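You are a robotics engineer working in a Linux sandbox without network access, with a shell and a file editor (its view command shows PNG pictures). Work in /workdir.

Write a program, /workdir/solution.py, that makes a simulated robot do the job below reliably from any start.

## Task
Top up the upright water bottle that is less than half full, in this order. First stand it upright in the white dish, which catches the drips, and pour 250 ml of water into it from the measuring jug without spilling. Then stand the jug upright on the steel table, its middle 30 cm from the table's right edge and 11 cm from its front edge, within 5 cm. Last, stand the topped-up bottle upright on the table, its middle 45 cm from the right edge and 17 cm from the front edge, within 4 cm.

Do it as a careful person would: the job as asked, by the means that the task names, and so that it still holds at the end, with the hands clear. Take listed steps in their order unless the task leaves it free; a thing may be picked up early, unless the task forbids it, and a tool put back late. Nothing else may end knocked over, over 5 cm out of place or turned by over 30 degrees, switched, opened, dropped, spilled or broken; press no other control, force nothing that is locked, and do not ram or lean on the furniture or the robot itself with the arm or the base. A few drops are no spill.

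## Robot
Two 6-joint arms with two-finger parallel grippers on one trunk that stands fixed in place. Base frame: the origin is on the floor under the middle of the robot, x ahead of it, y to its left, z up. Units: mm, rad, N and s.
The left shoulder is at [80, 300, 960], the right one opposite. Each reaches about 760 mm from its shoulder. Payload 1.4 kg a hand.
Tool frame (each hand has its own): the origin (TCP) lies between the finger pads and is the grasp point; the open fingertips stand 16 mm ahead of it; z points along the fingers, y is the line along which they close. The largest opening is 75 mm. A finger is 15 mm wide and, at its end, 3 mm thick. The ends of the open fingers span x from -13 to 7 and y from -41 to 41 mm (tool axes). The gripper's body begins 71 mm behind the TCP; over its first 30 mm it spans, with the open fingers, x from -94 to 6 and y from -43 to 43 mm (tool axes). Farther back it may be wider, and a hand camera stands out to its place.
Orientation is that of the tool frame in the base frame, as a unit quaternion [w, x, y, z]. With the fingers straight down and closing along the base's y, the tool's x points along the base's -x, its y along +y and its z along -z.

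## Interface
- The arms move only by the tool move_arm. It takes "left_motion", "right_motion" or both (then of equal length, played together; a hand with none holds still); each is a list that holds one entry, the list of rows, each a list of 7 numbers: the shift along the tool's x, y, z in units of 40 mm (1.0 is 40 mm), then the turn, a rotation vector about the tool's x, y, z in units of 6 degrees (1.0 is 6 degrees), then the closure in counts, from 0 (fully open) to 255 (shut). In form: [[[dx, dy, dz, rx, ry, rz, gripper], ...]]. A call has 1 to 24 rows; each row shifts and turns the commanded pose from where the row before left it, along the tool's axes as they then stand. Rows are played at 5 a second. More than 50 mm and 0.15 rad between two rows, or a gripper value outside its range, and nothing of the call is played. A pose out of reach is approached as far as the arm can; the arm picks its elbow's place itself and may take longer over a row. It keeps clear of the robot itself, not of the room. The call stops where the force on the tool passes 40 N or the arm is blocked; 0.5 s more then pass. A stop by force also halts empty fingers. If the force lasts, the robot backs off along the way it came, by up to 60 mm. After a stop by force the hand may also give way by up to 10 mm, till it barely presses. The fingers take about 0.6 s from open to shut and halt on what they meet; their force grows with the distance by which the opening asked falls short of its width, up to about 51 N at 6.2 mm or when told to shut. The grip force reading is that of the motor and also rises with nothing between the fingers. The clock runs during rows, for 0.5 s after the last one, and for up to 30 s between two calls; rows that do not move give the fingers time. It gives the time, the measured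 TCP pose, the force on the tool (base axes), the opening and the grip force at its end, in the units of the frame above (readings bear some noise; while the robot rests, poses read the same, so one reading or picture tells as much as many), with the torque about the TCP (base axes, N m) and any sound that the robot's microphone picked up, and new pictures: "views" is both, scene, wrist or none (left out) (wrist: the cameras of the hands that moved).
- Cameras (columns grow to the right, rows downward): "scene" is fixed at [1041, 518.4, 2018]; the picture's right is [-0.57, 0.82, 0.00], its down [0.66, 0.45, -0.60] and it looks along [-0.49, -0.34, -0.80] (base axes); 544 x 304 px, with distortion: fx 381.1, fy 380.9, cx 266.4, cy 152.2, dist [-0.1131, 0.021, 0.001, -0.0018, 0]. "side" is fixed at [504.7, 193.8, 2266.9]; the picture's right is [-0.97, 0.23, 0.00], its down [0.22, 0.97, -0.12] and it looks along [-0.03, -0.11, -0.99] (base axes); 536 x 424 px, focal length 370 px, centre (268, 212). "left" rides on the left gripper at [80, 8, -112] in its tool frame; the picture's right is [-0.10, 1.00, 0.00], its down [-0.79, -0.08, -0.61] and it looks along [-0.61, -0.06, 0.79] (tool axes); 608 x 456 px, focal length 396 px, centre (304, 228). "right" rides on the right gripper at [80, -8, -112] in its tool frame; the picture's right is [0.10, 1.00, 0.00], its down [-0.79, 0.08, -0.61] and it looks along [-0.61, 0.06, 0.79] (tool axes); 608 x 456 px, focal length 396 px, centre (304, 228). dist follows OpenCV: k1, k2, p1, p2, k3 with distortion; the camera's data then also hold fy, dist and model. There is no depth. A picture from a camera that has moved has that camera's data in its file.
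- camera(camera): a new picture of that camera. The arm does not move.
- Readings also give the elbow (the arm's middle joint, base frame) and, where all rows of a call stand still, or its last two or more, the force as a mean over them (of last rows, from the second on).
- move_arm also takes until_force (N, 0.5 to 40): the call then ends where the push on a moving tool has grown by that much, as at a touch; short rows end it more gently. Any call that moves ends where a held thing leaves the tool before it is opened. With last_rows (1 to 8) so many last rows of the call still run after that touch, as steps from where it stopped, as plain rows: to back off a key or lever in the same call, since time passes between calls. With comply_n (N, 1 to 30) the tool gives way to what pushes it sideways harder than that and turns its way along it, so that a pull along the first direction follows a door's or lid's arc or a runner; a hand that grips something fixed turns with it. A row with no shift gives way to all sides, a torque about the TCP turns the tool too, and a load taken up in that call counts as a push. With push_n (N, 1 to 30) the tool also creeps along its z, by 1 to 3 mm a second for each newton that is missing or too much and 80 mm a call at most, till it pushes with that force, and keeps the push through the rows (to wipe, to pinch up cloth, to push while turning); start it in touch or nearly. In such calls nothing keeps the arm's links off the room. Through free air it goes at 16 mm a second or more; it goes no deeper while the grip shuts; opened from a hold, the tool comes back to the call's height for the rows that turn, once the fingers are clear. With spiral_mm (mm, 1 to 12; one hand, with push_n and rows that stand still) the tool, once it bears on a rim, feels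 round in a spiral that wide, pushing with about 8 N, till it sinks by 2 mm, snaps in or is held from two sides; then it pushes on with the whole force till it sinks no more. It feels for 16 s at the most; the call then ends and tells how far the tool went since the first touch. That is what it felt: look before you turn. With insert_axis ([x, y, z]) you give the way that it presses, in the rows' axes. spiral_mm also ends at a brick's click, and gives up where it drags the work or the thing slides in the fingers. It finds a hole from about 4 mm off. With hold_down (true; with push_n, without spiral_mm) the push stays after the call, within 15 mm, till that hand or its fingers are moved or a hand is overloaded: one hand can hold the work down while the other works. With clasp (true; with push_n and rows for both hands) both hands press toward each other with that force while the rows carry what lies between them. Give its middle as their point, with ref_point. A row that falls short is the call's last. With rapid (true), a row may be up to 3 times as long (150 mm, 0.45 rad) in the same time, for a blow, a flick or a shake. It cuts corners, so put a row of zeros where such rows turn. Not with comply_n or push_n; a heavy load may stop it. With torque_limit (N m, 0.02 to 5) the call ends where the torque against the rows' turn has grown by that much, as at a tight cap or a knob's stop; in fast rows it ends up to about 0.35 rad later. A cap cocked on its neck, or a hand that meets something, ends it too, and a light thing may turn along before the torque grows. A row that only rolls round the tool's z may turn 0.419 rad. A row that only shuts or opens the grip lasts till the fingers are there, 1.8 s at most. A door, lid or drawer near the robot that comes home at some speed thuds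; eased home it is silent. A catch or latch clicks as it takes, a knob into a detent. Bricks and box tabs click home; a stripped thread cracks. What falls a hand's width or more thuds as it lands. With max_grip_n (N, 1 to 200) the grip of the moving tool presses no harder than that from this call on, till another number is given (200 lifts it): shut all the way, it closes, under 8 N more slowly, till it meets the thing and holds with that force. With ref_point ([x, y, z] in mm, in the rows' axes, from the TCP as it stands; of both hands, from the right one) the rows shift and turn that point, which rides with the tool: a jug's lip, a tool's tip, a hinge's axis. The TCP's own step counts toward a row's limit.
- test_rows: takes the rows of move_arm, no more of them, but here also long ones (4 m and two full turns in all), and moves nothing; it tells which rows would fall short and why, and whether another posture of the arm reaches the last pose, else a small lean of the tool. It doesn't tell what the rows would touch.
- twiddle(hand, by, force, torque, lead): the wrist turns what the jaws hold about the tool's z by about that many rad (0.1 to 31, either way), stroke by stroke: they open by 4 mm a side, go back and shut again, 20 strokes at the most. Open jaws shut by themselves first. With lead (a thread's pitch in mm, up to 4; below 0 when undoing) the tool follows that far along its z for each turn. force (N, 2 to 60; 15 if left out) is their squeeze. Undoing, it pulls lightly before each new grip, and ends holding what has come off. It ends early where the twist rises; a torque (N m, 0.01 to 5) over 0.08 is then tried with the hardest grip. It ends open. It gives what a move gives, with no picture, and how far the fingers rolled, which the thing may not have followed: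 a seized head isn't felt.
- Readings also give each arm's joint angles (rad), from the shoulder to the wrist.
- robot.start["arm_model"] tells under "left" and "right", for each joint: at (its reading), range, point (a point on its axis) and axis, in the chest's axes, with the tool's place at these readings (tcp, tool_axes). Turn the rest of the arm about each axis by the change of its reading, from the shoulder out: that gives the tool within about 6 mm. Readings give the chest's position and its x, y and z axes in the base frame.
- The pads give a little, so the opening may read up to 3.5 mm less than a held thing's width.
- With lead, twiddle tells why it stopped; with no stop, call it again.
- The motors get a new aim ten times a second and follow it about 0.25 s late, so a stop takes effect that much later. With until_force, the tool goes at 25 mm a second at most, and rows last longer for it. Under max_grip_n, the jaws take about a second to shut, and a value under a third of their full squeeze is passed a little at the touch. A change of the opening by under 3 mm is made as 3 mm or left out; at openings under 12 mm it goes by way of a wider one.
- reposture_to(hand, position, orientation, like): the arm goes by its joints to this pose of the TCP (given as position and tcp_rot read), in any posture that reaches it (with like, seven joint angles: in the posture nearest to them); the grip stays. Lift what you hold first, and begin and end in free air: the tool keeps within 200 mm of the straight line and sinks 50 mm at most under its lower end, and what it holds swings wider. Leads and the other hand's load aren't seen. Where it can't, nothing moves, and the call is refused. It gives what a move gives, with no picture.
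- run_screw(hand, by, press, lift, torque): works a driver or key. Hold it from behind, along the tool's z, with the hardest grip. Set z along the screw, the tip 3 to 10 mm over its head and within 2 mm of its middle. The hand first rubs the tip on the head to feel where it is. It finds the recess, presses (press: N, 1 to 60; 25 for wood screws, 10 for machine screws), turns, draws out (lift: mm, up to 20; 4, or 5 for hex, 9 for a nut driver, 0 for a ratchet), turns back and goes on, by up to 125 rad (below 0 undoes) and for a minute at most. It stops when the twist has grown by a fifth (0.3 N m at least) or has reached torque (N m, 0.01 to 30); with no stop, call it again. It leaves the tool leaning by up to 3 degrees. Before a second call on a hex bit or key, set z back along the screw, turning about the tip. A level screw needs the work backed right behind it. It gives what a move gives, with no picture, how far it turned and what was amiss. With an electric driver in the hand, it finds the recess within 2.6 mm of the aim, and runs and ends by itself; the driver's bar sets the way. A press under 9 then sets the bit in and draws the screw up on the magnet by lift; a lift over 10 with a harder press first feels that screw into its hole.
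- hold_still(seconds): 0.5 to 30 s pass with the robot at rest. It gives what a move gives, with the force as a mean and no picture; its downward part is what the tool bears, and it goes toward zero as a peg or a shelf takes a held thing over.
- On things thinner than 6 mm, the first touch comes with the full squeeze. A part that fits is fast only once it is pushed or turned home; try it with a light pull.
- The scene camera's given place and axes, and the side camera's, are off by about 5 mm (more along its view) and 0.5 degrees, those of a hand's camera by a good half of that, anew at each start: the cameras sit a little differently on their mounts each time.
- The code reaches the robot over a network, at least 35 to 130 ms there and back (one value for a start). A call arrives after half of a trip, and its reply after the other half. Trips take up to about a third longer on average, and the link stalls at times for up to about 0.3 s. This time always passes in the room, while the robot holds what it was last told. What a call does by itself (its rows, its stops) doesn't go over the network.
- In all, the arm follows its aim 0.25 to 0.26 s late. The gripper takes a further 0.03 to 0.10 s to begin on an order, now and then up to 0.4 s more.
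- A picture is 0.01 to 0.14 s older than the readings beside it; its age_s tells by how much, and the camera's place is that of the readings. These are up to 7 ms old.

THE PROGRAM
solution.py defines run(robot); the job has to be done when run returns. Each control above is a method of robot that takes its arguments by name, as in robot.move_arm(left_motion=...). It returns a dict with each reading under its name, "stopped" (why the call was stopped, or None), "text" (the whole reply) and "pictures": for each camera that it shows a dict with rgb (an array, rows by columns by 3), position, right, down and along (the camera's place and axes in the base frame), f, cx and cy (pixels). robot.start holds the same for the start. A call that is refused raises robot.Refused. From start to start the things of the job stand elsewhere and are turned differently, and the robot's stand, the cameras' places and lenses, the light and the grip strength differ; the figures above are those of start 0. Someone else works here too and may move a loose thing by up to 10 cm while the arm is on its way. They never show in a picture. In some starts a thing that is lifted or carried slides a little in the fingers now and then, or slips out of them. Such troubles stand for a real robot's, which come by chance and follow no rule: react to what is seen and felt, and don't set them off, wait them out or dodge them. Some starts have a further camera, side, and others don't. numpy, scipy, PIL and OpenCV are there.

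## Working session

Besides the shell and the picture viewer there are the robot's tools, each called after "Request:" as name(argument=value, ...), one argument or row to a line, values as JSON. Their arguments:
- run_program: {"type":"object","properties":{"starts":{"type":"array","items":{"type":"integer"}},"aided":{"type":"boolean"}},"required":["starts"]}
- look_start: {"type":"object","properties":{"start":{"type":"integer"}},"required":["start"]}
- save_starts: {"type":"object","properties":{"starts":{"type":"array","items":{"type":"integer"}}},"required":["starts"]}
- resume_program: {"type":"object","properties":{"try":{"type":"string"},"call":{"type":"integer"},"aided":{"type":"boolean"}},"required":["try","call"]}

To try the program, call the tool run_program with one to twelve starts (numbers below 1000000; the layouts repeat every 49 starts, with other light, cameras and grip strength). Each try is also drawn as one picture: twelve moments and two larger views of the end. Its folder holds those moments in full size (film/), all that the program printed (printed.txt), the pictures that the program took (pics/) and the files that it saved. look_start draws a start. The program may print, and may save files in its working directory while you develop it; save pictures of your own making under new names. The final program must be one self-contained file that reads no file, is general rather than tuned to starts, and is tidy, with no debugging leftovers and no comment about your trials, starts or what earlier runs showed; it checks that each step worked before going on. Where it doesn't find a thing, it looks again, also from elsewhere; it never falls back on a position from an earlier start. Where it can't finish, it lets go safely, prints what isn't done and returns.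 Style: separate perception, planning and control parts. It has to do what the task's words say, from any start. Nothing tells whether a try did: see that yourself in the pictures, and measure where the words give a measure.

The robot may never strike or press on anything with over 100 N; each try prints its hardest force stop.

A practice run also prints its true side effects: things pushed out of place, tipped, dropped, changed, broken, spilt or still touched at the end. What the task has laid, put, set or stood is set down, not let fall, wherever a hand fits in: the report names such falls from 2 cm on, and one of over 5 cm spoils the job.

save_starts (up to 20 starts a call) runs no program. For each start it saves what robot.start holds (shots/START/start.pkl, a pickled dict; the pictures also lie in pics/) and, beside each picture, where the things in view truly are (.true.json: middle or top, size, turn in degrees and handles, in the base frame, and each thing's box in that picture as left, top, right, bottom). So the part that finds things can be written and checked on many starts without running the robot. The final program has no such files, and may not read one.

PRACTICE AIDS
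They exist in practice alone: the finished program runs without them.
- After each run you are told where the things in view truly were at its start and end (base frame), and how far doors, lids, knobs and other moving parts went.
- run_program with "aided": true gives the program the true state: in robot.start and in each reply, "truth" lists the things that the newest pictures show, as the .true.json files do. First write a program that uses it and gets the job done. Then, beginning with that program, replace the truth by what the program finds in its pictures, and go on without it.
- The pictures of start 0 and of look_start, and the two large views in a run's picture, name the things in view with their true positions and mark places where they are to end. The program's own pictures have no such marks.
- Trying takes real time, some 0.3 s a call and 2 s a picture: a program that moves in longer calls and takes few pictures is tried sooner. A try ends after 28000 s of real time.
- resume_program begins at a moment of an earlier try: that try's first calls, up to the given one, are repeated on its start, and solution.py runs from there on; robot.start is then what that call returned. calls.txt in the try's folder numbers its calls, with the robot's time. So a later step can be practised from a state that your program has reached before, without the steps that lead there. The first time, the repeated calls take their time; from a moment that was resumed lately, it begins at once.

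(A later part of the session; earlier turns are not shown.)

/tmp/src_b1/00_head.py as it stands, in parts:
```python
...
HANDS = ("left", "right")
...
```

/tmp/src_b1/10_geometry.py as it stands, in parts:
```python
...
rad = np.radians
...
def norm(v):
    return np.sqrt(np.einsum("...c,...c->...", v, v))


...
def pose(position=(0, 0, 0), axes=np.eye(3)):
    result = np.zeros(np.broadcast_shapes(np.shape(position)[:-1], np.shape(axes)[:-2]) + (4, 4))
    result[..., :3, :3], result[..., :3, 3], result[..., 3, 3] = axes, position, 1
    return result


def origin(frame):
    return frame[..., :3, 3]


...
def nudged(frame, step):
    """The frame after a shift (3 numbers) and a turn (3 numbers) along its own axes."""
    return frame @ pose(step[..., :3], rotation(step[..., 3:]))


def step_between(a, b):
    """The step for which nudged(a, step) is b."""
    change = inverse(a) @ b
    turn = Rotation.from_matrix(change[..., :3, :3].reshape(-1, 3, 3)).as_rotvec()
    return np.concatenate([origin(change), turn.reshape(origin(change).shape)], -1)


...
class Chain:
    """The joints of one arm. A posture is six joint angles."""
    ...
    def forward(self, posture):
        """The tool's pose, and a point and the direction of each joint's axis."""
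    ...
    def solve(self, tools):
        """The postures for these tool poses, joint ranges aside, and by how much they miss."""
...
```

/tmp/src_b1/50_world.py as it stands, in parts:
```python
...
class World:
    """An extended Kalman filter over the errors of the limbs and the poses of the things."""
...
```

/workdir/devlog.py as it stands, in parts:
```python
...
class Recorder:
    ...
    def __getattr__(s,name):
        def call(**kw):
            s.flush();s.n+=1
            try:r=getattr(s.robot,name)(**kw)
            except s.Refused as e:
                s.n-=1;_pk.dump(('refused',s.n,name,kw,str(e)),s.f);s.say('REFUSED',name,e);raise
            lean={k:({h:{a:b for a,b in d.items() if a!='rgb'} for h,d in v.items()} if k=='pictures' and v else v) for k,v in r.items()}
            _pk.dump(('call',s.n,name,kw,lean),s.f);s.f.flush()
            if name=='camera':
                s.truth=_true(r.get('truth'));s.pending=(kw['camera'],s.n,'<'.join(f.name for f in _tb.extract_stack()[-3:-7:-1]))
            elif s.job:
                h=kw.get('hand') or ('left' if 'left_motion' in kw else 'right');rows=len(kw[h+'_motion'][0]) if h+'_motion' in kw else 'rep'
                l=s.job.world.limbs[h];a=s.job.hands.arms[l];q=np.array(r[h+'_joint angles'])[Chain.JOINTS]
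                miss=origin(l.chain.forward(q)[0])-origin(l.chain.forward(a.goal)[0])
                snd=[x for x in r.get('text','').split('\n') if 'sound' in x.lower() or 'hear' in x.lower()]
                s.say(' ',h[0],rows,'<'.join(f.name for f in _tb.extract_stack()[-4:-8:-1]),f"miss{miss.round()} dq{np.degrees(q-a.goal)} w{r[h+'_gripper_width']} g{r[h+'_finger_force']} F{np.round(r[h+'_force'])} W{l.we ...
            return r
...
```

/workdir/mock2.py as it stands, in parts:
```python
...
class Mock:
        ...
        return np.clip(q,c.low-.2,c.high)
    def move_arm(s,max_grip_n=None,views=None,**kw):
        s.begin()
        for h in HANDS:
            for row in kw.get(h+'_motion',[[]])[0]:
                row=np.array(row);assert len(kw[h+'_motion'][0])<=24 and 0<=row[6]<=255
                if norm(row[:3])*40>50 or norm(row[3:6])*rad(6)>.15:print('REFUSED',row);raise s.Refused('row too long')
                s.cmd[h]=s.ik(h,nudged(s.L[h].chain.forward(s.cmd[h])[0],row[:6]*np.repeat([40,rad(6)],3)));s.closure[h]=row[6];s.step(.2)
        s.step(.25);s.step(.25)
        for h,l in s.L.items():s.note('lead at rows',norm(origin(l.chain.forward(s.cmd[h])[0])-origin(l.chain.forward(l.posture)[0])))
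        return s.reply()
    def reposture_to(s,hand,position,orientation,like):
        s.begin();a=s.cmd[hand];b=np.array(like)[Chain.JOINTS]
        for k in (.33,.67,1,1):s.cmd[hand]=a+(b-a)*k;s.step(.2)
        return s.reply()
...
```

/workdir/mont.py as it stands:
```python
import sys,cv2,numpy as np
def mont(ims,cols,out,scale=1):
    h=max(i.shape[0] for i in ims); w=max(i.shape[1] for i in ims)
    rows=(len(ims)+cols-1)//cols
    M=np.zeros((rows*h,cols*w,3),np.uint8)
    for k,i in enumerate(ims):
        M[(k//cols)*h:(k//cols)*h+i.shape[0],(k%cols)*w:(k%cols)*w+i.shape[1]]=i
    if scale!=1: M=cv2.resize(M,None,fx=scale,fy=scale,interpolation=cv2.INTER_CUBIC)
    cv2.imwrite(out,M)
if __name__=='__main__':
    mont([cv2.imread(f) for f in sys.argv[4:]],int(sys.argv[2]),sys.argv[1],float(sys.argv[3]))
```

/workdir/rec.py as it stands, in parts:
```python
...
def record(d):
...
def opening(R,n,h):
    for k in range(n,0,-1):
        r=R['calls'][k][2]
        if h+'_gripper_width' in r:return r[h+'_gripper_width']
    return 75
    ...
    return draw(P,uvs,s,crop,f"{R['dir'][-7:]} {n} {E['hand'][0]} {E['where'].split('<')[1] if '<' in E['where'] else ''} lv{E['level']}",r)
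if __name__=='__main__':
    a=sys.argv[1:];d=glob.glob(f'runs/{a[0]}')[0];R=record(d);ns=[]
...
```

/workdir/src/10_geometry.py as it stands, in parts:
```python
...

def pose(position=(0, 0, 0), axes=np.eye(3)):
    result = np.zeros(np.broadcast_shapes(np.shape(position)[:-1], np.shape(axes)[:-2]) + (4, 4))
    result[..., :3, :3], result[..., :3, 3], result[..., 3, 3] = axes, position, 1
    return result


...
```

```bash
cd /workdir; L(){ grep -v "   fit " runs/017_start$1/log.txt | sed 's/ dq\[[^]]*\]//' | cut -c1-215; }; L 5 | sed -n '55,96p;286,325p;460,472p;596,612p'
```

```text
 49   78.3   271s TAKE_JUG
 50   78.3   277s   l 4 travel<go<watch<take miss[2. 3. 3.] w74.7 g0.0 F[-8.  4. -6.] W0.0 lead0 
 51   80.8   291s   r 21 travel<go<take<take_jug miss[0. 1. 5.] w42.2 g0.1 F[-0.  0.  3.] W0.0 lead0 
 52   85.9   293s   pic l look<_make_sure<take<take_jug dish[574. -55. 890.] err[-12.  -1.  -0.] bottle[579. -56. 894.] err[-8. -1.  0.] jug[ 505. -269.  890.] err[-10.  -5.  -0.] dyaw-0 lv74.0
 53   85.9   295s   pic r glance<_make_sure<take<take_jug dish[574. -55. 890.] err[-12.  -1.  -0.] bottle[579. -56. 894.] err[-8. -1.  0.] jug[ 505. -269.  890.] err[-10.  -5.  -0.] dyaw-0 lv74.0
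 54   85.9   301s   r 7 move<take<take_jug<g miss[-4. -1. -3.] w42.2 g0.0 F[-7.  0. -1.] W0.0 lead4 
 55   88.5   302s   pic l look<_make_sure<take<take_jug dish[574. -56. 890.] err[-12.  -2.  -0.] bottle[579. -56. 894.] err[-8. -1.  0.] jug[ 505. -269.  890.] err[-11.  -5.   0.] dyaw-1 lv74.0
 56   88.5   305s   pic r glance<_make_sure<take<take_jug dish[574. -56. 890.] err[-12.  -2.  -0.] bottle[579. -56. 894.] err[-8. -1. -0.] jug[ 504. -268.  890.] err[-12.  -4.   0.] dyaw-1 lv74.0
 57   88.5   309s   r 2 move<take<take_jug<g miss[-0. -2. -4.] w42.2 g0.1 F[-3.  1. -2.] W0.0 lead3 
 58   90.1   312s   r 1 settle<take<take_jug<g miss[ 0. -2. -3.] w42.2 g0.0 F[-5.  1. -2.] W0.0 lead4 
 59   90.9   315s   r 1 settle<take<take_jug<g miss[ 1. -1.  0.] w42.2 g0.0 F[-4.  0. -2.] W0.0 lead5 
 60   91.7   323s   r 5 take<take_jug<g<run miss[1. 1. 1.] w9.7 g56.6 F[-3.  1.  1.] W0.0 lead5 
 61   93.7   328s   r 3 lift<take_jug<g<run miss[1. 2. 3.] w9.7 g57.1 F[-5.  1. -6.] W6.7 lead38 
 62   94.8   332s   r 3 move<lift<take_jug<g miss[  3.   3. -11.] w9.7 g57.4 F[  0.  -0. -12.] W6.7 lead39 
 63   96.0   337s   r 2 lift<take_jug<g<run miss[ 4.  3. -2.] w9.7 g57.4 F[  5.  -2. -10.] W9.2 lead51 
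 64   97.1   339s   pic l look<check<lift<take_jug dish[573. -56. 890.] err[-13.  -2.  -0.] bottle[578. -56. 894.] err[-9. -1. -0.] jug*[ 508. -266.  921.] err[-12.  -5.  -0.] dyaw-2 tilt0/1 lv74.0
 64   97.1   339s POUR
 65   97.1   350s   l 4 travel<go<watch<_watch miss[ 3.  0. -5.] w74.7 g0.0 F[ 4. -1.  2.] W0.0 lead0 
 66   99.6   352s   pic l look<check<_check_bottle<_approach dish[573. -56. 890.] err[-13.  -2.  -0.] bottle[576. -56. 894.] err[-11.  -1.   0.] jug*[ 508. -265.  920.] err[-13.  -5.  -1.] dyaw-1 tilt1/1 lv74.0
 67   99.6   357s   r rep move<lead<carry<_approach miss[ -47.  -70. -162.] w9.7 g57.0 F[  0.   0. -11.] W9.2 lead110 
 68  101.0   361s   r rep move<lead<carry<_approach miss[ -42.  -64. -147.] w9.7 g57.3 F[  0.  -0. -10.] W9.2 lead110 
 69  101.8   365s   r rep move<lead<carry<_approach miss[ -35.  -57. -129.] w9.7 g57.4 F[  1.  -1. -10.] W9.2 lead110 
 70  102.6   368s   r rep move<lead<carry<_approach miss[ -30.  -50. -110.] w9.7 g56.5 F[ -2.  -0. -12.] W9.2 lead110 
 71  103.4   371s   r rep move<lead<carry<_approach miss[-24. -43. -93.] w9.7 g56.7 F[ 2. -1. -9.] W9.2 lead110 
 72  104.2   374s   r rep move<lead<carry<_approach miss[-19. -35. -75.] w9.7 g57.2 F[ 6. -2. -7.] W9.2 lead110 
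 73  105.0   377s   r rep move<lead<carry<_approach miss[-15. -28. -57.] w9.7 g57.0 F[  0.   0. -12.] W9.2 lead110 
 74  105.9   380s   r rep move<lead<carry<_approach miss[-11. -20. -33.] w9.7 g56.9 F[ 5. -2. -6.] W9.2 lead110 
 75  106.7   383s   r rep move<lead<carry<_approach miss[ -9. -12. -10.] w9.7 g57.1 F[ -9.   0. -14.] W9.2 lead110 
 76  107.5   386s   r rep move<lead<carry<_approach miss[-6. -3. 11.] w9.7 g56.9 F[-11.  -1. -16.] W9.2 lead110 
 77  108.3   390s   r rep move<lead<carry<_approach miss[-2.  6. 28.] w9.7 g57.3 F[ -7.  -1. -12.] W9.2 lead110 
 78  109.2   393s   r rep settle<carry<_approach<run miss[-1.  1. 13.] w9.7 g56.4 F[-3.  1. -6.] W9.2 lead90 
 79  110.0   396s   r rep settle<carry<_approach<run miss[-0. -1.  7.] w9.7 g57.1 F[-2.  0. -6.] W9.2 lead81 
 80  110.8   399s   pic l look<check<_check_bottle<_approach dish[573. -56. 890.] err[-13.  -2.  -0.] bottle[576. -56. 894.] err[-11.  -1.   0.] jug*[ 604. -173. 1091.] err[-16.  -2.  -8.] dyaw-1 tilt5/5 lv73.0
 81  110.8   408s   l rep travel<go<watch<_watch miss[89. 35. 13.] w74.7 g0.1 F[ 1. -2.  3.] W0.0 lead0 
 82  113.0   412s   l rep travel<go<watch<_watch miss[57. 11.  9.] w74.7 g0.0 F[ 2. -1.  3.] W0.0 lead0 
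 83  114.0   416s   l rep travel<go<watch<_watch miss[-0.  1.  4.] w74.7 g0.0 F[ 1. -1.  3.] W0.0 lead0 
 84  114.9   418s   pic l look<check<_check_bottle<_approach dish[573. -55. 890.] err[-13.  -1.  -0.] bottle[576. -56. 894.] err[-12.  -1.   0.] jug*[ 610. -170. 1097.] err[-14.   1.  -1.] dyaw-2 tilt7/5 lv73.0
 85  114.9   425s   r rep move<lead<_aim<_approach miss[  4. -15.   7.] w9.7 g57.1 F[ -8.  -1. -11.] W9.2 lead79 
 86  116.8   429s   r rep move<lead<_aim<_approach miss[ 1.  1. -0.] w9.7 g56.9 F[ -6.  -1. -12.] W9.2 lead79 
 87  117.6   430s   pic l _approach<run<pour<g dish[573. -55. 890.] err[-13.  -1.  -0.] bottle[576. -56. 894.] err[-12.  -1.   0.] jug*[ 596. -138. 1084.] err[-14.   1.  -1.] dyaw-3 tilt5/4 lv73.0
 87  117.6   430s _STREAM
 88  117.6   433s    POUR tilt 4.9/5.1 dry 15 water 912 poured 0 lip [-2.6 -1.1 95.4]
233  228.2  1309s FIND_THINGS
234  228.2  1321s   r 16 travel<go<view<seek miss[-0. -0.  1.] w74.7 g0.1 F[ 3. -0.  2.] W0.0 lead0 
235  232.6  1324s   pic r look<seek<find_things<g dish[573. -56. 890.] err[-13.  -2.  -0.] bottle[575. -57. 894.] err[-13.  -3.   0.] jug[ 618. -230.  890.] err[-12.  -4.   0.] dyaw-3 lv73.0
235  232.6  1324s TAKE_JUG
236  232.6  1332s   l 6 travel<go<watch<take miss[-4. -0.  2.] w74.7 g0.1 F[-8.  7. -7.] W0.0 lead0 
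237  236.2  1342s   r 16 travel<go<take<take_jug miss[ 2.  1. -5.] w41.7 g0.1 F[ 5. -1.  0.] W0.0 lead0 
238  240.4  1344s   pic l look<_make_sure<take<take_jug dish[573. -56. 890.] err[-13.  -2.  -0.] bottle[575. -57. 894.] err[-13.  -3.   0.] jug[ 618. -230.  890.] err[-12.  -3.  -0.] dyaw-2 lv73.0
239  240.4  1347s   pic r glance<_make_sure<take<take_jug dish[573. -56. 890.] err[-13.  -2.  -0.] bottle[575. -57. 894.] err[-13.  -3.   0.] jug[ 618. -230.  890.] err[-12.  -3.  -0.] dyaw-2 lv73.0
240  240.4  1351s   r 7 move<take<take_jug<g miss[-4. -3.  6.] w41.7 g0.0 F[-8.  1. -0.] W0.0 lead4 
241  243.1  1353s   pic l look<_make_sure<take<take_jug dish[573. -57. 890.] err[-13.  -3.  -0.] bottle[575. -57. 894.] err[-13.  -3.   0.] jug[ 618. -230.  890.] err[-13.  -2.  -0.] dyaw-3 lv73.0
242  243.1  1356s   pic r glance<_make_sure<take<take_jug dish[573. -57. 890.] err[-13.  -3.  -0.] bottle[575. -57. 894.] err[-13.  -3.   0.] jug[ 618. -230.  890.] err[-13.  -2.  -0.] dyaw-3 lv73.0
243  243.1  1359s   r 2 move<take<take_jug<g miss[-1. -1.  1.] w41.7 g0.1 F[-5.  0.  1.] W0.0 lead2 
244  244.7  1364s   r 5 take<take_jug<g<run miss[-1. -0.  3.] w9.7 g57.3 F[-6.  0. -0.] W0.0 lead2 
245  246.4  1369s   r 5 lift<take_jug<g<run miss[-1. -0.  5.] w9.7 g56.8 F[-1. -0. -4.] W6.7 lead64 
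246  248.0  1375s   r 3 move<lift<take_jug<g miss[ -1.  -4. -31.] w9.7 g57.2 F[-1.  0. -1.] W6.7 lead64 stopped in row 3 (right hand): the arm was blocked; the commanded pose is now the measured one
246  249.7  1375s RAISED Setback('the right arm stopped: stopped in row 3 (right hand): the arm was blocked; the commanded pose is now the measured one') _done<_play<follow<move<lift<take_jug<g
246  249.7  1375s FREE_HANDS
247  249.7  1387s   r 10 move<lead<put<free miss[ 4.  1. -2.] w9.8 g57.2 F[ 5.  0. -8.] W6.7 lead63 
248  252.3  1392s   r 5 let_go<put<free<free_hands miss[ 4.  1. -6.] w9.7 g57.1 F[ 4.  0. -1.] W0.0 lead0 
249  253.9  1395s   r 2 let_go<put<free<free_hands miss[ 4.  1. -4.] w41.7 g0.0 F[ 6. -1. -0.] W0.0 lead0 
250  255.1  1399s   r 6 move<let_go<put<free miss[ 3.  4. -0.] w41.7 g0.1 F[ 5. -1. -0.] W0.0 lead0 
250  256.9  1399s FIND_THINGS
251  256.9  1409s   r 16 travel<go<view<seek miss[-2.  0.  5.] w74.7 g0.0 F[-6. -1. -7.] W0.0 lead0 
252  261.3  1412s   pic r look<seek<find_things<g dish[573. -57. 890.] err[-13.  -3.  -0.] bottle[574. -58. 894.] err[-13.  -3.   0.] jug[ 618. -230.  890.] err[-12.  -3.   0.] dyaw-2 lv73.0
252  261.3  1412s TAKE_JUG
253  261.3  1425s   r 15 travel<go<take<take_jug miss[ 2.  4. 12.] w41.7 g0.1 F[ 1. -0.  3.] W0.0 lead0 
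254  267.4  1428s   pic l look<_make_sure<take<take_jug dish[573. -57. 890.] err[-13.  -3.  -0.] bottle[574. -58. 894.] err[-13.  -3.   0.] jug[ 617. -230.  890.] err[-13.  -3.  -0.] dyaw-1 lv73.0
255  267.4  1430s   pic r glance<_make_sure<take<take_jug dish[573. -57. 890.] err[-13.  -3.  -0.] bottle[574. -58. 894.] err[-13.  -3.   0.] jug[ 617. -230.  890.] err[-13.  -3.  -0.] dyaw-1 lv73.0
256  267.4  1435s   r 7 move<take<take_jug<g miss[-2. -1.  1.] w41.7 g0.1 F[-8. -2. -0.] W0.0 lead10 
257  270.0  1437s   pic l look<_make_sure<take<take_jug dish[573. -57. 890.] err[-13.  -3.  -0.] bottle[574. -58. 894.] err[-13.  -3.   0.] jug[ 617. -230.  890.] err[-14.  -3.  -0.] dyaw-2 lv73.0
258  270.0  1440s   pic r glance<_make_sure<take<take_jug dish[573. -57. 890.] err[-13.  -3.  -0.] bottle[574. -58. 894.] err[-13.  -3.   0.] jug[ 617. -230.  890.] err[-14.  -3.  -0.] dyaw-2 lv73.0
259  270.0  1443s   r 2 move<take<take_jug<g miss[-1. -1. -1.] w41.7 g0.1 F[-7.  0.  0.] W0.0 lead10 
260  271.8  1448s   r 5 take<take_jug<g<run miss[-1. -1. -1.] w9.7 g57.2 F[-5. -0. -1.] W0.0 lead10 
261  273.6  1453s   r 5 lift<take_jug<g<run miss[ 0. -1.  3.] w9.7 g57.0 F[-4.  0. -6.] W6.7 lead50 
262  275.2  1457s   r 3 move<lift<take_jug<g miss[  0.  -1. -25.] w9.7 g57.3 F[  0.  -0. -10.] W6.7 lead50 
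263  276.4  1462s   r 2 lift<take_jug<g<run miss[ -2.  -7. -34.] w9.6 g57.2 F[-1.  0. -2.] W8.2 lead64 stopped in row 2 (right hand): the arm was blocked; the commanded pose is now the measured one
263  277.8  1462s RAISED Setback('the right arm stopped: stopped in row 2 (right hand): the arm was blocked; the commanded pose is now the measured one') _done<_play<follow<lift<take_jug<g
263  277.8  1462s FREE_HANDS
264  277.8  1465s   r rep move<lead<put<free miss[10.  1. -5.] w9.7 g56.7 F[ 6. -1. -2.] W8.2 lead73 
265  278.7  1468s   r rep move<lead<put<free miss[10.  2. -4.] w9.7 g56.9 F[ 5. -0. -6.] W8.2 lead73 
374  379.9  2010s   r 5 take<take_jug<g<run miss[-1. -1.  0.] w9.7 g56.8 F[-6.  0. -1.] W0.0 lead3 
375  381.7  2015s   r 5 lift<take_jug<g<run miss[-1. -0.  3.] w9.7 g56.8 F[-6.  1. -7.] W6.7 lead64 
376  383.3  2020s   r 3 move<lift<take_jug<g miss[ -1.  -4. -32.] w9.8 g56.9 F[-1. -1. -1.] W6.7 lead65 stopped in row 3 (right hand): the arm was blocked; the commanded pose is now the measured one
376  384.9  2020s RAISED Setback('the right arm stopped: stopped in row 3 (right hand): the arm was blocked; the commanded pose is now the measured one') _done<_play<follow<move<lift<take_jug<g
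376  384.9  2020s FREE_HANDS
377  384.9  2030s   r 10 move<lead<put<free miss[ 4. -0. -5.] w9.7 g56.7 F[-0.  2. -0.] W6.7 lead65 stopped in row 10 (right hand): the arm was blocked; the commanded pose is now the measured one
378  388.1  2033s   r rep move<lead<put<free miss[ 1. -0. -5.] w9.7 g57.0 F[-0.  2. -3.] W6.7 lead66 
379  388.9  2035s   r rep move<lead<put<free miss[ 1.  1. -3.] w9.7 g57.0 F[ 0.  0. -5.] W6.7 lead66 
380  389.7  2038s   r rep move<lead<put<free miss[ 2.  1. -2.] w9.7 g57.3 F[-3. -1. -8.] W6.7 lead66 
381  390.5  2043s   r 5 let_go<put<free<free_hands miss[ 1.  0. -6.] w9.7 g57.3 F[ 6. -1. -1.] W0.0 lead0 
382  392.1  2046s   r 2 let_go<put<free<free_hands miss[ 1.  0. -6.] w41.7 g0.0 F[ 3. -1. -1.] W0.0 lead0 
383  393.2  2049s   r 6 move<let_go<put<free miss[ 2.  0. -5.] w41.7 g0.0 F[ 6. -1. -0.] W0.0 lead0 
383  395.0  2049s FIND_THINGS
482  483.0  2551s   r 17 travel<go<take<take_jug miss[ 2.  1. -5.] w41.7 g0.0 F[ 7. -2.  1.] W0.0 lead0 
483  487.4  2554s   pic l look<_make_sure<take<take_jug dish[573. -58. 890.] err[-13.  -4.  -0.] bottle[574. -59. 894.] err[-14.  -5.   0.] jug[ 619. -236.  890.] err[-13.  -4.   0.] dyaw-1 lv73.0
484  487.4  2558s   pic r glance<_make_sure<take<take_jug dish[573. -58. 890.] err[-13.  -4.  -0.] bottle[574. -59. 894.] err[-14.  -5.   0.] jug[ 619. -235.  890.] err[-13.  -4.   0.] dyaw-1 lv73.0
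485  487.4  2565s   r 7 move<take<take_jug<g miss[-3. -3.  8.] w41.7 g0.0 F[-6. -1. -0.] W0.0 lead5 
486  490.3  2568s   pic l look<_make_sure<take<take_jug dish[573. -58. 890.] err[-13.  -4.  -0.] bottle[574. -59. 894.] err[-14.  -5.   0.] jug[ 619. -236.  890.] err[-15.  -4.   0.] dyaw-3 lv73.0
487  490.3  2572s   pic r glance<_make_sure<take<take_jug dish[573. -58. 890.] err[-13.  -4.  -0.] bottle[574. -59. 894.] err[-14.  -5.   0.] jug[ 619. -236.  890.] err[-14.  -4.   0.] dyaw-3 lv73.0
488  490.3  2577s   r 3 move<take<take_jug<g miss[-1. -2.  0.] w41.7 g0.1 F[-9.  1.  1.] W0.0 lead2 
489  492.3  2586s   r 5 take<take_jug<g<run miss[-1. -2.  0.] w9.7 g57.2 F[-7.  1.  0.] W0.0 lead2 
490  494.5  2595s   r 5 lift<take_jug<g<run miss[-1. -1.  5.] w9.7 g56.7 F[ 1. -1. -6.] W6.7 lead63 
491  496.1  2605s   r 3 move<lift<take_jug<g miss[ 1. -0. -8.] w14.8 g0.1 F[ 1. -1.  1.] W6.7 lead63 stopped in row 3 (right hand): the arm was blocked (hand on something outside); the commanded pose is now the meas
491  497.7  2605s RAISED Setback('the right arm stopped: stopped in row 3 (right hand): the arm was blocked (hand on something outside); the commanded pose is now the measured one') _done<_play<follow<move<lift<take
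491  497.7  2605s FREE_HANDS
492  497.7  2607s   r 5 move<lead<put<free miss[ 4. -1. 11.] w0.0 g38.9 F[-2. -0. -1.] W6.7 lead65 stopped in row 1 (right hand): the held thing left the tool; the commanded pose is now the measured one
493  498.3  2611s   r 1 free<free_hands<g<run miss[0. 0. 0.] w0.0 g38.9 F[ 0. -0. -0.] W0.0 lead0 
494  499.1  2618s   r 2 let_go<free<free_hands<g miss[ 0. -0.  0.] w41.8 g0.1 F[ 2. -1.  1.] W0.0 lead0 
495  500.4  2627s   r 6 move<let_go<free<free_hands miss[ 2.  1. -4.] w41.8 g0.0 F[ 4.  0. -2.] W0.0 lead0 
495  502.4  2627s FIND_THINGS
```

```bash
cd /workdir; export OMP_NUM_THREADS=1 OPENBLAS_NUM_THREADS=1; cat dev.py | head -60; cat > t29.py <<'E'
from rec import *
np.set_printoptions(precision=1,suppress=True,linewidth=200)
def cmds(R):
    """commanded pose and measured pose after each motion call"""
    st=R['start'];W=World(st);out={}
    cmd={h:W.limbs[h].chain.forward(W.limbs[h].posture)[0] for h in HANDS}
    for n,(name,kw,r) in R['calls'].items():
        if name=='camera':continue
        h=kw.get('hand') or ('left' if 'left_motion' in kw else 'right');ch=W.limbs[h].chain
        q=np.array(r[h+'_joint angles'])[Chain.JOINTS];T=ch.forward(q)[0]
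        before=cmd[h]
        if name=='move_arm':
            for row in kw[h+'_motion'][0]:cmd[h]=nudged(cmd[h],np.array(row[:6])*np.repeat([40,rad(6)],3))
        else:cmd[h]=pose(kw['position'],Rotation.from_quat(np.roll(kw['orientation'],-1)).as_matrix())
        out[n]=dict(h=h,name=name,cmd=cmd[h],T=T,q=q,stopped=r['stopped'],before=before,ch=ch,r=r)
        if r['stopped']:cmd[h]=T
    return out
if __name__=='__main__':
    rows=[]
    for s in (1,5,6,14,21,23,28,35):
        R=record(f'runs/017_start{s}');C=cmds(R);prev={}
        for n,c in C.items():
            st=step_between(c['T'],c['cmd']);p=prev.get(c['h'])
            moved=norm(origin(c['T'])-origin(p['T'])) if p else 0;asked=norm(origin(c['cmd'])-origin(c['before']))
            if c['name']=='move_arm' and (c['stopped'] or norm(st[:3])>55):
                print(s,n,c['h'][0],f"gap {norm(st[:3]):.0f} {np.degrees(norm(st[3:])):.1f} asked {asked:.0f} moved {moved:.0f}",(c['stopped'] or '')[:90])
            prev[c['h']]=c
E
timeout 300 python3 t29.py
```

```text
import json,glob,pickle,os,sys,time
from mont import mont
for _f in sorted(glob.glob('/workdir/src/*.py')): exec(compile(open(_f).read(),_f,'exec'))
np.set_printoptions(precision=2,suppress=True,linewidth=170)
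def load(p,name=None,opening=75):
    p=p.replace('.png','');d=json.load(open(p+'.json')); d['rgb']=cv2.imread(p+'.png')[:,:,::-1].copy()
    P=Picture(name or d.get('h') or p.split('_')[-1],d,opening);P.d=d;return P
COL=[(0,0,255),(0,255,0),(0,255,255),(255,0,255),(255,255,0)]
def draw(P,uvs,s=1,crop=None,txt='',r=3):
    im=P.rgb[:,:,::-1].copy(); o=np.zeros(2)
    if crop is not None: im=im[crop[1]:crop[1]+crop[3],crop[0]:crop[0]+crop[2]]; o=np.array(crop[:2])
    im=cv2.resize(im,None,fx=s,fy=s,interpolation=cv2.INTER_CUBIC)
    for k,uv in enumerate(uvs):
        for u in uv:
            if np.all(np.abs(u)<5000): cv2.circle(im,tuple(int(x) for x in np.round(((u-o+.5)*s-.5)*4)),r,COL[k%5],-1,cv2.LINE_AA,2)
    cv2.putText(im,txt,(5,im.shape[0]-8),0,.55,(255,255,255),1,cv2.LINE_AA)
    return im
def truths(s):
    T={}
    for f in glob.glob(f'/workdir/shots/{s%49}/pics/*.true.json'):
        for th in json.load(open(f))['things']: T[th['name']]=th
    j=T['measuring jug'];y=rad(j['yaw']+180);c=np.array(j['centre'])+14.7*heading(y)
    if 'filling table apron' in T: a=np.array(T['filling table apron']['top'][:2])
    else: a=np.array(T['pump switch']['centre'][:2])+[-49,639]
    return dict(jug=standing((c[0],c[1],890),y),bottle=standing((*T['part-filled water bottle']["centre"][:2],890)),dish=standing((*T["dish"]["top"][:2],890)),table=standing((a[0]-110,a[1]-650,890)))
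def adj(T):
    R=T[:3,:3];p=T[:3,3];S=np.array([[0,-p[2],p[1]],[p[2],0,-p[0]],[-p[1],p[0],0]]);return np.block([[R,S@R],[np.zeros((3,3)),R]])
def plot(x,ys,lo,hi,txt='',marks=(),size=(400,190),cols=((0,0,255),(0,160,0),(255,0,0),(0,0,0),(200,0,200))):
    im=np.full((size[1],size[0],3),255,np.uint8);X=lambda v:(np.asarray(v)-x[0])/(x[-1]-x[0])*(size[0]-1);Y=lambda v:(hi-np.clip(v,lo,hi))/(hi-lo)*(size[1]-1)
    cv2.line(im,(0,int(Y(0))),(size[0],int(Y(0))),(180,180,180))
    for m in marks: cv2.line(im,(int(X(m)),0),(int(X(m)),size[1]),(0,200,220))
    for y,c in zip(ys,cols): cv2.polylines(im,[np.int32(np.c_[X(x),Y(y)])],False,c,1,cv2.LINE_AA)
    cv2.rectangle(im,(0,0),(size[0]-1,size[1]-1),(0,0,0));cv2.putText(im,txt,(5,15),0,.45,(0,0,0),1,cv2.LINE_AA);return im
1 158 r gap 66 11.3 asked 2 moved 1 
1 160 r gap 63 11.1 asked 2 moved 4 
1 162 r gap 61 10.7 asked 2 moved 4 
1 164 r gap 56 10.0 asked 4 moved 2 
1 175 r gap 63 10.0 asked 34 moved 34 
1 194 r gap 59 9.7 asked 10 moved 2 
1 196 r gap 59 9.5 asked 57 moved 55 
1 198 r gap 62 9.8 asked 55 moved 50 
1 199 r gap 58 9.3 asked 107 moved 109 
1 201 r gap 73 10.6 asked 52 moved 66 
1 202 r gap 63 9.3 asked 10 moved 2 
5 245 r gap 59 8.8 asked 64 moved 3 
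5 246 r gap 95 13.1 asked 36 moved 3 stopped in row 3 (right hand): the arm was blocked; the commanded pose is now the measured
5 247 r gap 65 9.3 asked 68 moved 6 
5 262 r gap 75 9.7 asked 36 moved 8 
5 263 r gap 98 13.3 asked 13 moved 11 stopped in row 2 (right hand): the arm was blocked; the commanded pose is now the measured
5 284 r gap 60 8.7 asked 58 moved 3 
5 285 r gap 84 10.4 asked 36 moved 11 
5 375 r gap 61 9.5 asked 65 moved 3 
5 376 r gap 97 13.9 asked 36 moved 4 stopped in row 3 (right hand): the arm was blocked; the commanded pose is now the measured
5 377 r gap 70 10.3 asked 68 moved 6 stopped in row 10 (right hand): the arm was blocked; the commanded pose is now the measure
5 490 r gap 59 9.1 asked 64 moved 5 
5 491 r gap 72 10.2 asked 36 moved 22 stopped in row 3 (right hand): the arm was blocked (hand on something outside); the comman
5 492 r gap 54 11.6 asked 54 moved 0 stopped in row 1 (right hand): the held thing left the tool; the commanded pose is now the
6 193 r gap 59 8.7 asked 64 moved 3 
6 194 r gap 91 12.4 asked 36 moved 4 
6 285 r gap 59 8.4 asked 62 moved 2 
6 286 r gap 86 11.5 asked 36 moved 8 
6 468 r gap 59 8.8 asked 64 moved 3 
6 469 r gap 92 12.3 asked 36 moved 4 
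6 752 r gap 61 9.5 asked 63 moved 6 
6 753 r gap 91 12.5 asked 36 moved 6 
14 161 r gap 65 9.8 asked 60 moved 1 
14 254 r gap 57 8.7 asked 62 moved 4 
14 255 r gap 85 11.9 asked 36 moved 7 
14 344 r gap 57 8.9 asked 61 moved 3 
14 345 r gap 86 11.9 asked 36 moved 7 
14 438 r gap 58 8.9 asked 61 moved 3 
14 439 r gap 86 11.8 asked 36 moved 7 
14 529 r gap 58 8.9 asked 60 moved 2 
14 530 r gap 85 11.7 asked 36 moved 8 
14 627 r gap 57 8.7 asked 61 moved 3 
14 628 r gap 84 11.7 asked 36 moved 8 
14 712 r gap 63 11.1 asked 10 moved 9 
14 727 r gap 56 8.5 asked 59 moved 2 
14 728 r gap 82 11.0 asked 36 moved 9 
21 46 r gap 58 7.5 asked 15 moved 12 
21 130 r gap 66 11.4 asked 10 moved 10 stopped in row 3 (right hand): the arm was blocked; the commanded pose is now the measured
21 150 r gap 58 9.2 asked 63 moved 4 
21 229 r gap 64 11.0 asked 11 moved 9 stopped in row 3 (right hand): the arm was blocked; the commanded pose is now the measured
21 248 r gap 55 8.7 asked 60 moved 3 
21 249 r gap 86 12.1 asked 36 moved 5 
21 353 r gap 64 9.8 asked 58 moved 1 stopped in row 5 (right hand): the arm was blocked; the commanded pose is now the measured
21 354 r gap 57 8.6 asked 62 moved 5 
21 372 r gap 20 2.6 asked 36 moved 65 stopped in row 3 (right hand): the held thing left the tool; the commanded pose is now the
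21 401 r gap 59 9.4 asked 66 moved 4 
21 402 r gap 95 13.3 asked 36 moved 3 stopped in row 3 (right hand): the arm was blocked; the commanded pose is now the measured
21 420 r gap 55 8.6 asked 62 moved 4 
21 421 r gap 93 12.4 asked 36 moved 3 stopped in row 3 (right hand): the arm was blocked; the commanded pose is now the measured
21 422 r gap 62 9.2 asked 66 moved 6 
21 512 r gap 92 17.2 asked 2 moved 31 stopped in row 1 (right hand): the arm was blocked; the commanded pose is now the measured
21 513 r gap 82 14.4 asked 76 moved 15 stopped in row 7 (right hand): the arm was blocked; the commanded pose is now the measured
21 514 r gap 51 7.4 asked 205 moved 246 stopped in row 17 (right hand): the arm was blocked; the commanded pose is now the measure
21 515 r gap 50 8.0 asked 40 moved 9 stopped in row 7 (right hand): the arm was blocked; the commanded pose is now the measured
21 516 r gap 53 8.0 asked 50 moved 4 stopped in row 7 (right hand): the arm was blocked; the commanded pose is now the measured
21 541 r gap 17 3.8 asked 293 moved 266 stopped in row 18 (right hand): the held thing left the tool; the commanded pose is now th
23 351 r gap 61 8.8 asked 63 moved 2 
23 352 r gap 91 12.2 asked 36 moved 6 
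23 539 r gap 64 9.6 asked 64 moved 3 
23 540 r gap 89 12.3 asked 36 moved 10 
23 726 r gap 63 9.6 asked 65 moved 2 
28 64 r gap 74 18.6 asked 36 moved 11 
28 156 r gap 61 10.6 asked 2 moved 1 
28 158 r gap 59 10.3 asked 2 moved 2 
28 160 r gap 58 10.1 asked 2 moved 1 
28 162 r gap 56 9.9 asked 1 moved 1 
28 166 r gap 55 9.5 asked 19 moved 20 
28 167 r gap 55 8.9 asked 2 moved 2 
28 169 r gap 56 8.4 asked 2 moved 2 
28 171 r gap 56 9.5 asked 21 moved 22 
28 172 r gap 63 10.3 asked 35 moved 38 
28 196 r gap 61 9.9 asked 10 moved 1 
28 198 r gap 65 10.4 asked 70 moved 70 
28 212 r gap 61 9.8 asked 3 moved 2 
35 136 r gap 70 12.1 asked 10 moved 18 stopped in row 3 (right hand): the arm was blocked; the commanded pose is now the measured
35 157 r gap 59 8.9 asked 58 moved 4 
35 158 r gap 79 10.9 asked 36 moved 15 
35 233 r gap 60 10.7 asked 10 moved 10 stopped in row 3 (right hand): the arm was blocked; the commanded pose is now the measured
35 253 r gap 82 11.1 asked 36 moved 6 
35 328 r gap 59 9.9 asked 11 moved 9 
35 344 r gap 64 9.2 asked 36 moved 21 
35 345 r gap 68 9.7 asked 5 moved 2 
35 419 r gap 66 11.9 asked 1 moved 1 
35 421 r gap 64 11.5 asked 2 moved 3 
35 423 r gap 61 11.1 asked 2 moved 5 
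35 425 r gap 83 16.0 asked 7 moved 29 stopped in row 1 (right hand): the arm was blocked; the commanded pose is now the measured
35 426 r gap 70 12.0 asked 72 moved 16 stopped in row 6 (right hand): the arm was blocked; the commanded pose is now the measured
35 441 r gap 57 7.5 asked 13 moved 8 
35 446 r gap 37 4.9 asked 13 moved 51 stopped in row 2 (right hand): the held thing left the tool; the commanded pose is now the
35 468 r gap 59 9.7 asked 240 moved 220 
35 469 r gap 61 10.1 asked 7 moved 6 
35 473 r gap 95 17.8 asked 33 moved 48 stopped in row 3 (right hand): the arm was blocked; the commanded pose is now the measured
35 488 r gap 56 8.2 asked 12 moved 5 
35 489 r gap 55 7.9 asked 10 moved 11 
35 495 r gap 31 5.3 asked 12 moved 48 stopped in row 2 (right hand): the held thing left the tool; the commanded pose is now the
35 530 r gap 61 9.7 asked 9 moved 10 
35 531 r gap 61 9.7 asked 3 moved 3 
35 535 r gap 59 10.0 asked 34 moved 35 
35 538 r gap 96 17.3 asked 8 moved 31 stopped in row 3 (right hand): the arm was blocked; the commanded pose is now the measured
35 571 r gap 63 8.9 asked 36 moved 12 
35 572 r gap 68 10.1 asked 19 moved 14 
35 595 r gap 101 17.8 asked 9 moved 33 stopped in row 3 (right hand): the arm was blocked; the commanded pose is now the measured
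```

```bash
cd /workdir; export OMP_NUM_THREADS=1 OPENBLAS_NUM_THREADS=1; cat > t30.py <<'E'
from t29 import *
rows=[]
for s in (1,5,6,14,21,23,28,35):
    R=record(f'runs/017_start{s}');C=cmds(R);prev={}
    for n,c in C.items():
        st=step_between(c['T'],c['cmd']);p=prev.get(c['h']);prev[c['h']]=c
        if c['name']=='move_arm' and (c['stopped'] or norm(st[:3])>50):
            qc=c['ch'].solve(c['cmd'])[0];d=np.degrees(qc-c['q'])
            dp=np.degrees(qc-p['q'])
            rows.append((np.abs(d).max(),s,n,d,norm(st[:3]),np.degrees(norm(st[3:])),c['r'][c['h']+'_force'],c['r'][c['h']+'_gripper_width'],(c['stopped'] or '')[11:60].replace('(right hand): ','')))
rows.sort(key=lambda r:r[0])
for r in rows:
    if r[0]>7.2 or r[-1]:print(r[1],r[2],r[3],f'{r[4]:.0f} {r[5]:.1f}',np.round(r[6]),r[7],r[8][:26])
E
timeout 300 python3 t30.py
```

```text
21 372 [ 0.2 -1.  -1.2 -0.3 -0.6  0. ] 20 2.6 [-0. -0.  0.] 0.0 row 3 the held thing left 
21 541 [-0.1  0.9 -0.6  3.6  0.2 -2. ] 17 3.8 [ 1. -0.  0.] 0.0 row 18 the held thing left
21 516 [ 0.4 -2.4 -1.3 -4.9 -0.9  2.4] 53 8.0 [-1. -0. -0.] 8.6 row 7 the arm was blocked;
35 495 [-0.7 -2.4  3.6  5.  -0.8 -2.8] 31 5.3 [0. 0. 0.] 0.0 row 2 the held thing left 
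21 515 [ 0.3 -2.2 -0.9 -5.6 -0.5  2.6] 50 8.0 [ 1. -1. -0.] 8.6 row 7 the arm was blocked;
5 491 [ 0.1 -3.  -2.4 -5.6 -1.7  2.6] 72 10.2 [ 1. -1.  1.] 14.8 row 3 the arm was blocked 
21 421 [ 0.2 -4.4 -3.2 -5.9 -1.8  3.9] 93 12.4 [-1. -0. -1.] 9.6 row 3 the arm was blocked;
21 514 [-1.4 -5.9  3.8 -5.9 -1.9  2. ] 51 7.4 [ 0.  1. -2.] 8.6 row 17 the arm was blocked
5 377 [-0.2 -3.6 -1.3 -6.1 -2.   3.2] 70 10.3 [-0.  2. -0.] 9.7 row 10 the arm was blocked
35 446 [-0.6 -3.2  6.3  2.7 -0.8 -2.6] 37 4.9 [-0.  1.  0.] 0.0 row 2 the held thing left 
21 353 [ 0.3 -2.  -2.3 -6.7 -2.1  3.7] 64 9.8 [ 0. -0.  0.] 9.9 row 5 the arm was blocked;
21 402 [ 0.1 -4.3 -3.2 -6.7 -1.7  4.3] 95 13.3 [-2.  0. -1.] 9.9 row 3 the arm was blocked;
5 246 [ 0.2 -4.3 -3.  -7.  -2.3  4.8] 95 13.1 [-1.  0. -1.] 9.7 row 3 the arm was blocked;
35 426 [-0.2 -2.5 -2.4 -7.  -0.3  0.4] 70 12.0 [-1. -1. -2.] 9.9 row 6 the arm was blocked;
1 160 [ 0.5 -1.5 -2.5 -7.2  0.6 -0.8] 63 11.1 [ 1.  0. -4.] 9.6 
5 263 [ 0.1 -4.3 -3.3 -7.3 -3.1  5.2] 98 13.3 [-1.  0. -2.] 9.6 row 2 the arm was blocked;
35 443 [-0.9 -2.7  7.3  3.8 -0.3 -3.2] 54 7.2 [ 2. -1.  2.] 7.5 
35 442 [-0.9 -2.6  7.4  3.6  0.1 -3.5] 54 7.2 [3. 0. 1.] 41.7 
1 158 [ 0.4 -1.8 -2.3 -7.4  0.6 -0.7] 66 11.3 [-5. -2. -9.] 9.6 
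35 328 [-0.2 -1.8 -1.5 -7.4 -1.8  4. ] 59 9.9 [ 2.  1. -3.] 9.9 
35 441 [-0.9 -2.3  7.4  3.6  0.  -3.3] 57 7.5 [ 2. -0.  1.] 41.7 
5 376 [ 0.1 -4.2 -3.1 -7.6 -2.6  4.6] 97 13.9 [-1. -1. -1.] 9.8 row 3 the arm was blocked;
35 423 [ 0.3 -1.3 -2.4 -7.6  0.6 -1. ] 61 11.1 [-4. -3. -9.] 9.5 
35 421 [ 0.4 -1.3 -2.6 -7.9  1.  -1. ] 64 11.5 [ -4.  -2. -10.] 9.7 
35 419 [ 0.4 -1.5 -2.6 -8.   0.9 -1. ] 66 11.9 [ -8.  -4. -12.] 9.7 
35 233 [-0.2 -1.8 -1.3 -8.1 -1.9  4.8] 60 10.7 [-1.  0. -1.] 9.9 row 3 the arm was blocked;
21 130 [-0.4 -2.  -1.8 -8.1 -2.2  4.8] 66 11.4 [-1.  1. -1.] 9.6 row 3 the arm was blocked;
28 63 [-0.2 -1.8 -1.9 -8.2  0.9  3.8] 52 15.6 [-4. -0. -4.] 9.9 
21 229 [-0.3 -2.1 -1.4 -8.3 -2.1  4.9] 64 11.0 [-1.  0. -1.] 9.6 row 3 the arm was blocked;
14 712 [-0.1 -2.  -1.2 -8.3 -2.   4.3] 63 11.1 [ 1. -0. -4.] 9.6 
28 64 [-0.  -4.2 -2.7 -8.4  2.3  3.5] 74 18.6 [ -0.  -1. -12.] 9.9 
35 136 [-0.1 -2.  -1.8 -9.1 -2.5  5.3] 70 12.1 [-2. -0. -1.] 9.9 row 3 the arm was blocked;
21 513 [-0.3 -2.9 -2.3 -9.2 -0.3  0.4] 82 14.4 [ 0. -1. -2.] 8.6 row 7 the arm was blocked;
35 538 [  0.4  -3.5  -2.4 -11.3  -0.4   1.3] 96 17.3 [-1. -1. -2.] 9.7 row 3 the arm was blocked;
35 595 [  0.6  -3.5  -2.8 -11.3  -0.    1.2] 101 17.8 [-1. -0. -2.] 9.9 row 3 the arm was blocked;
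35 425 [  0.2  -1.7  -2.7 -12.    0.6  -1.6] 83 16.0 [-0. -0. -1.] 9.7 row 1 the arm was blocked;
35 473 [  0.3  -3.8  -1.6 -12.2   0.3   1.3] 95 17.8 [-1.  0. -1.] 9.7 row 3 the arm was blocked;
5 492 [  0.2  -2.8   2.8 -12.7  -0.8   3.2] 54 11.6 [-2. -0. -1.] 0.0 row 1 the held thing left 
21 512 [  0.3  -2.   -2.9 -12.7   0.2  -2. ] 92 17.2 [ 0. -1. -1.] 8.6 row 1 the arm was blocked;
```

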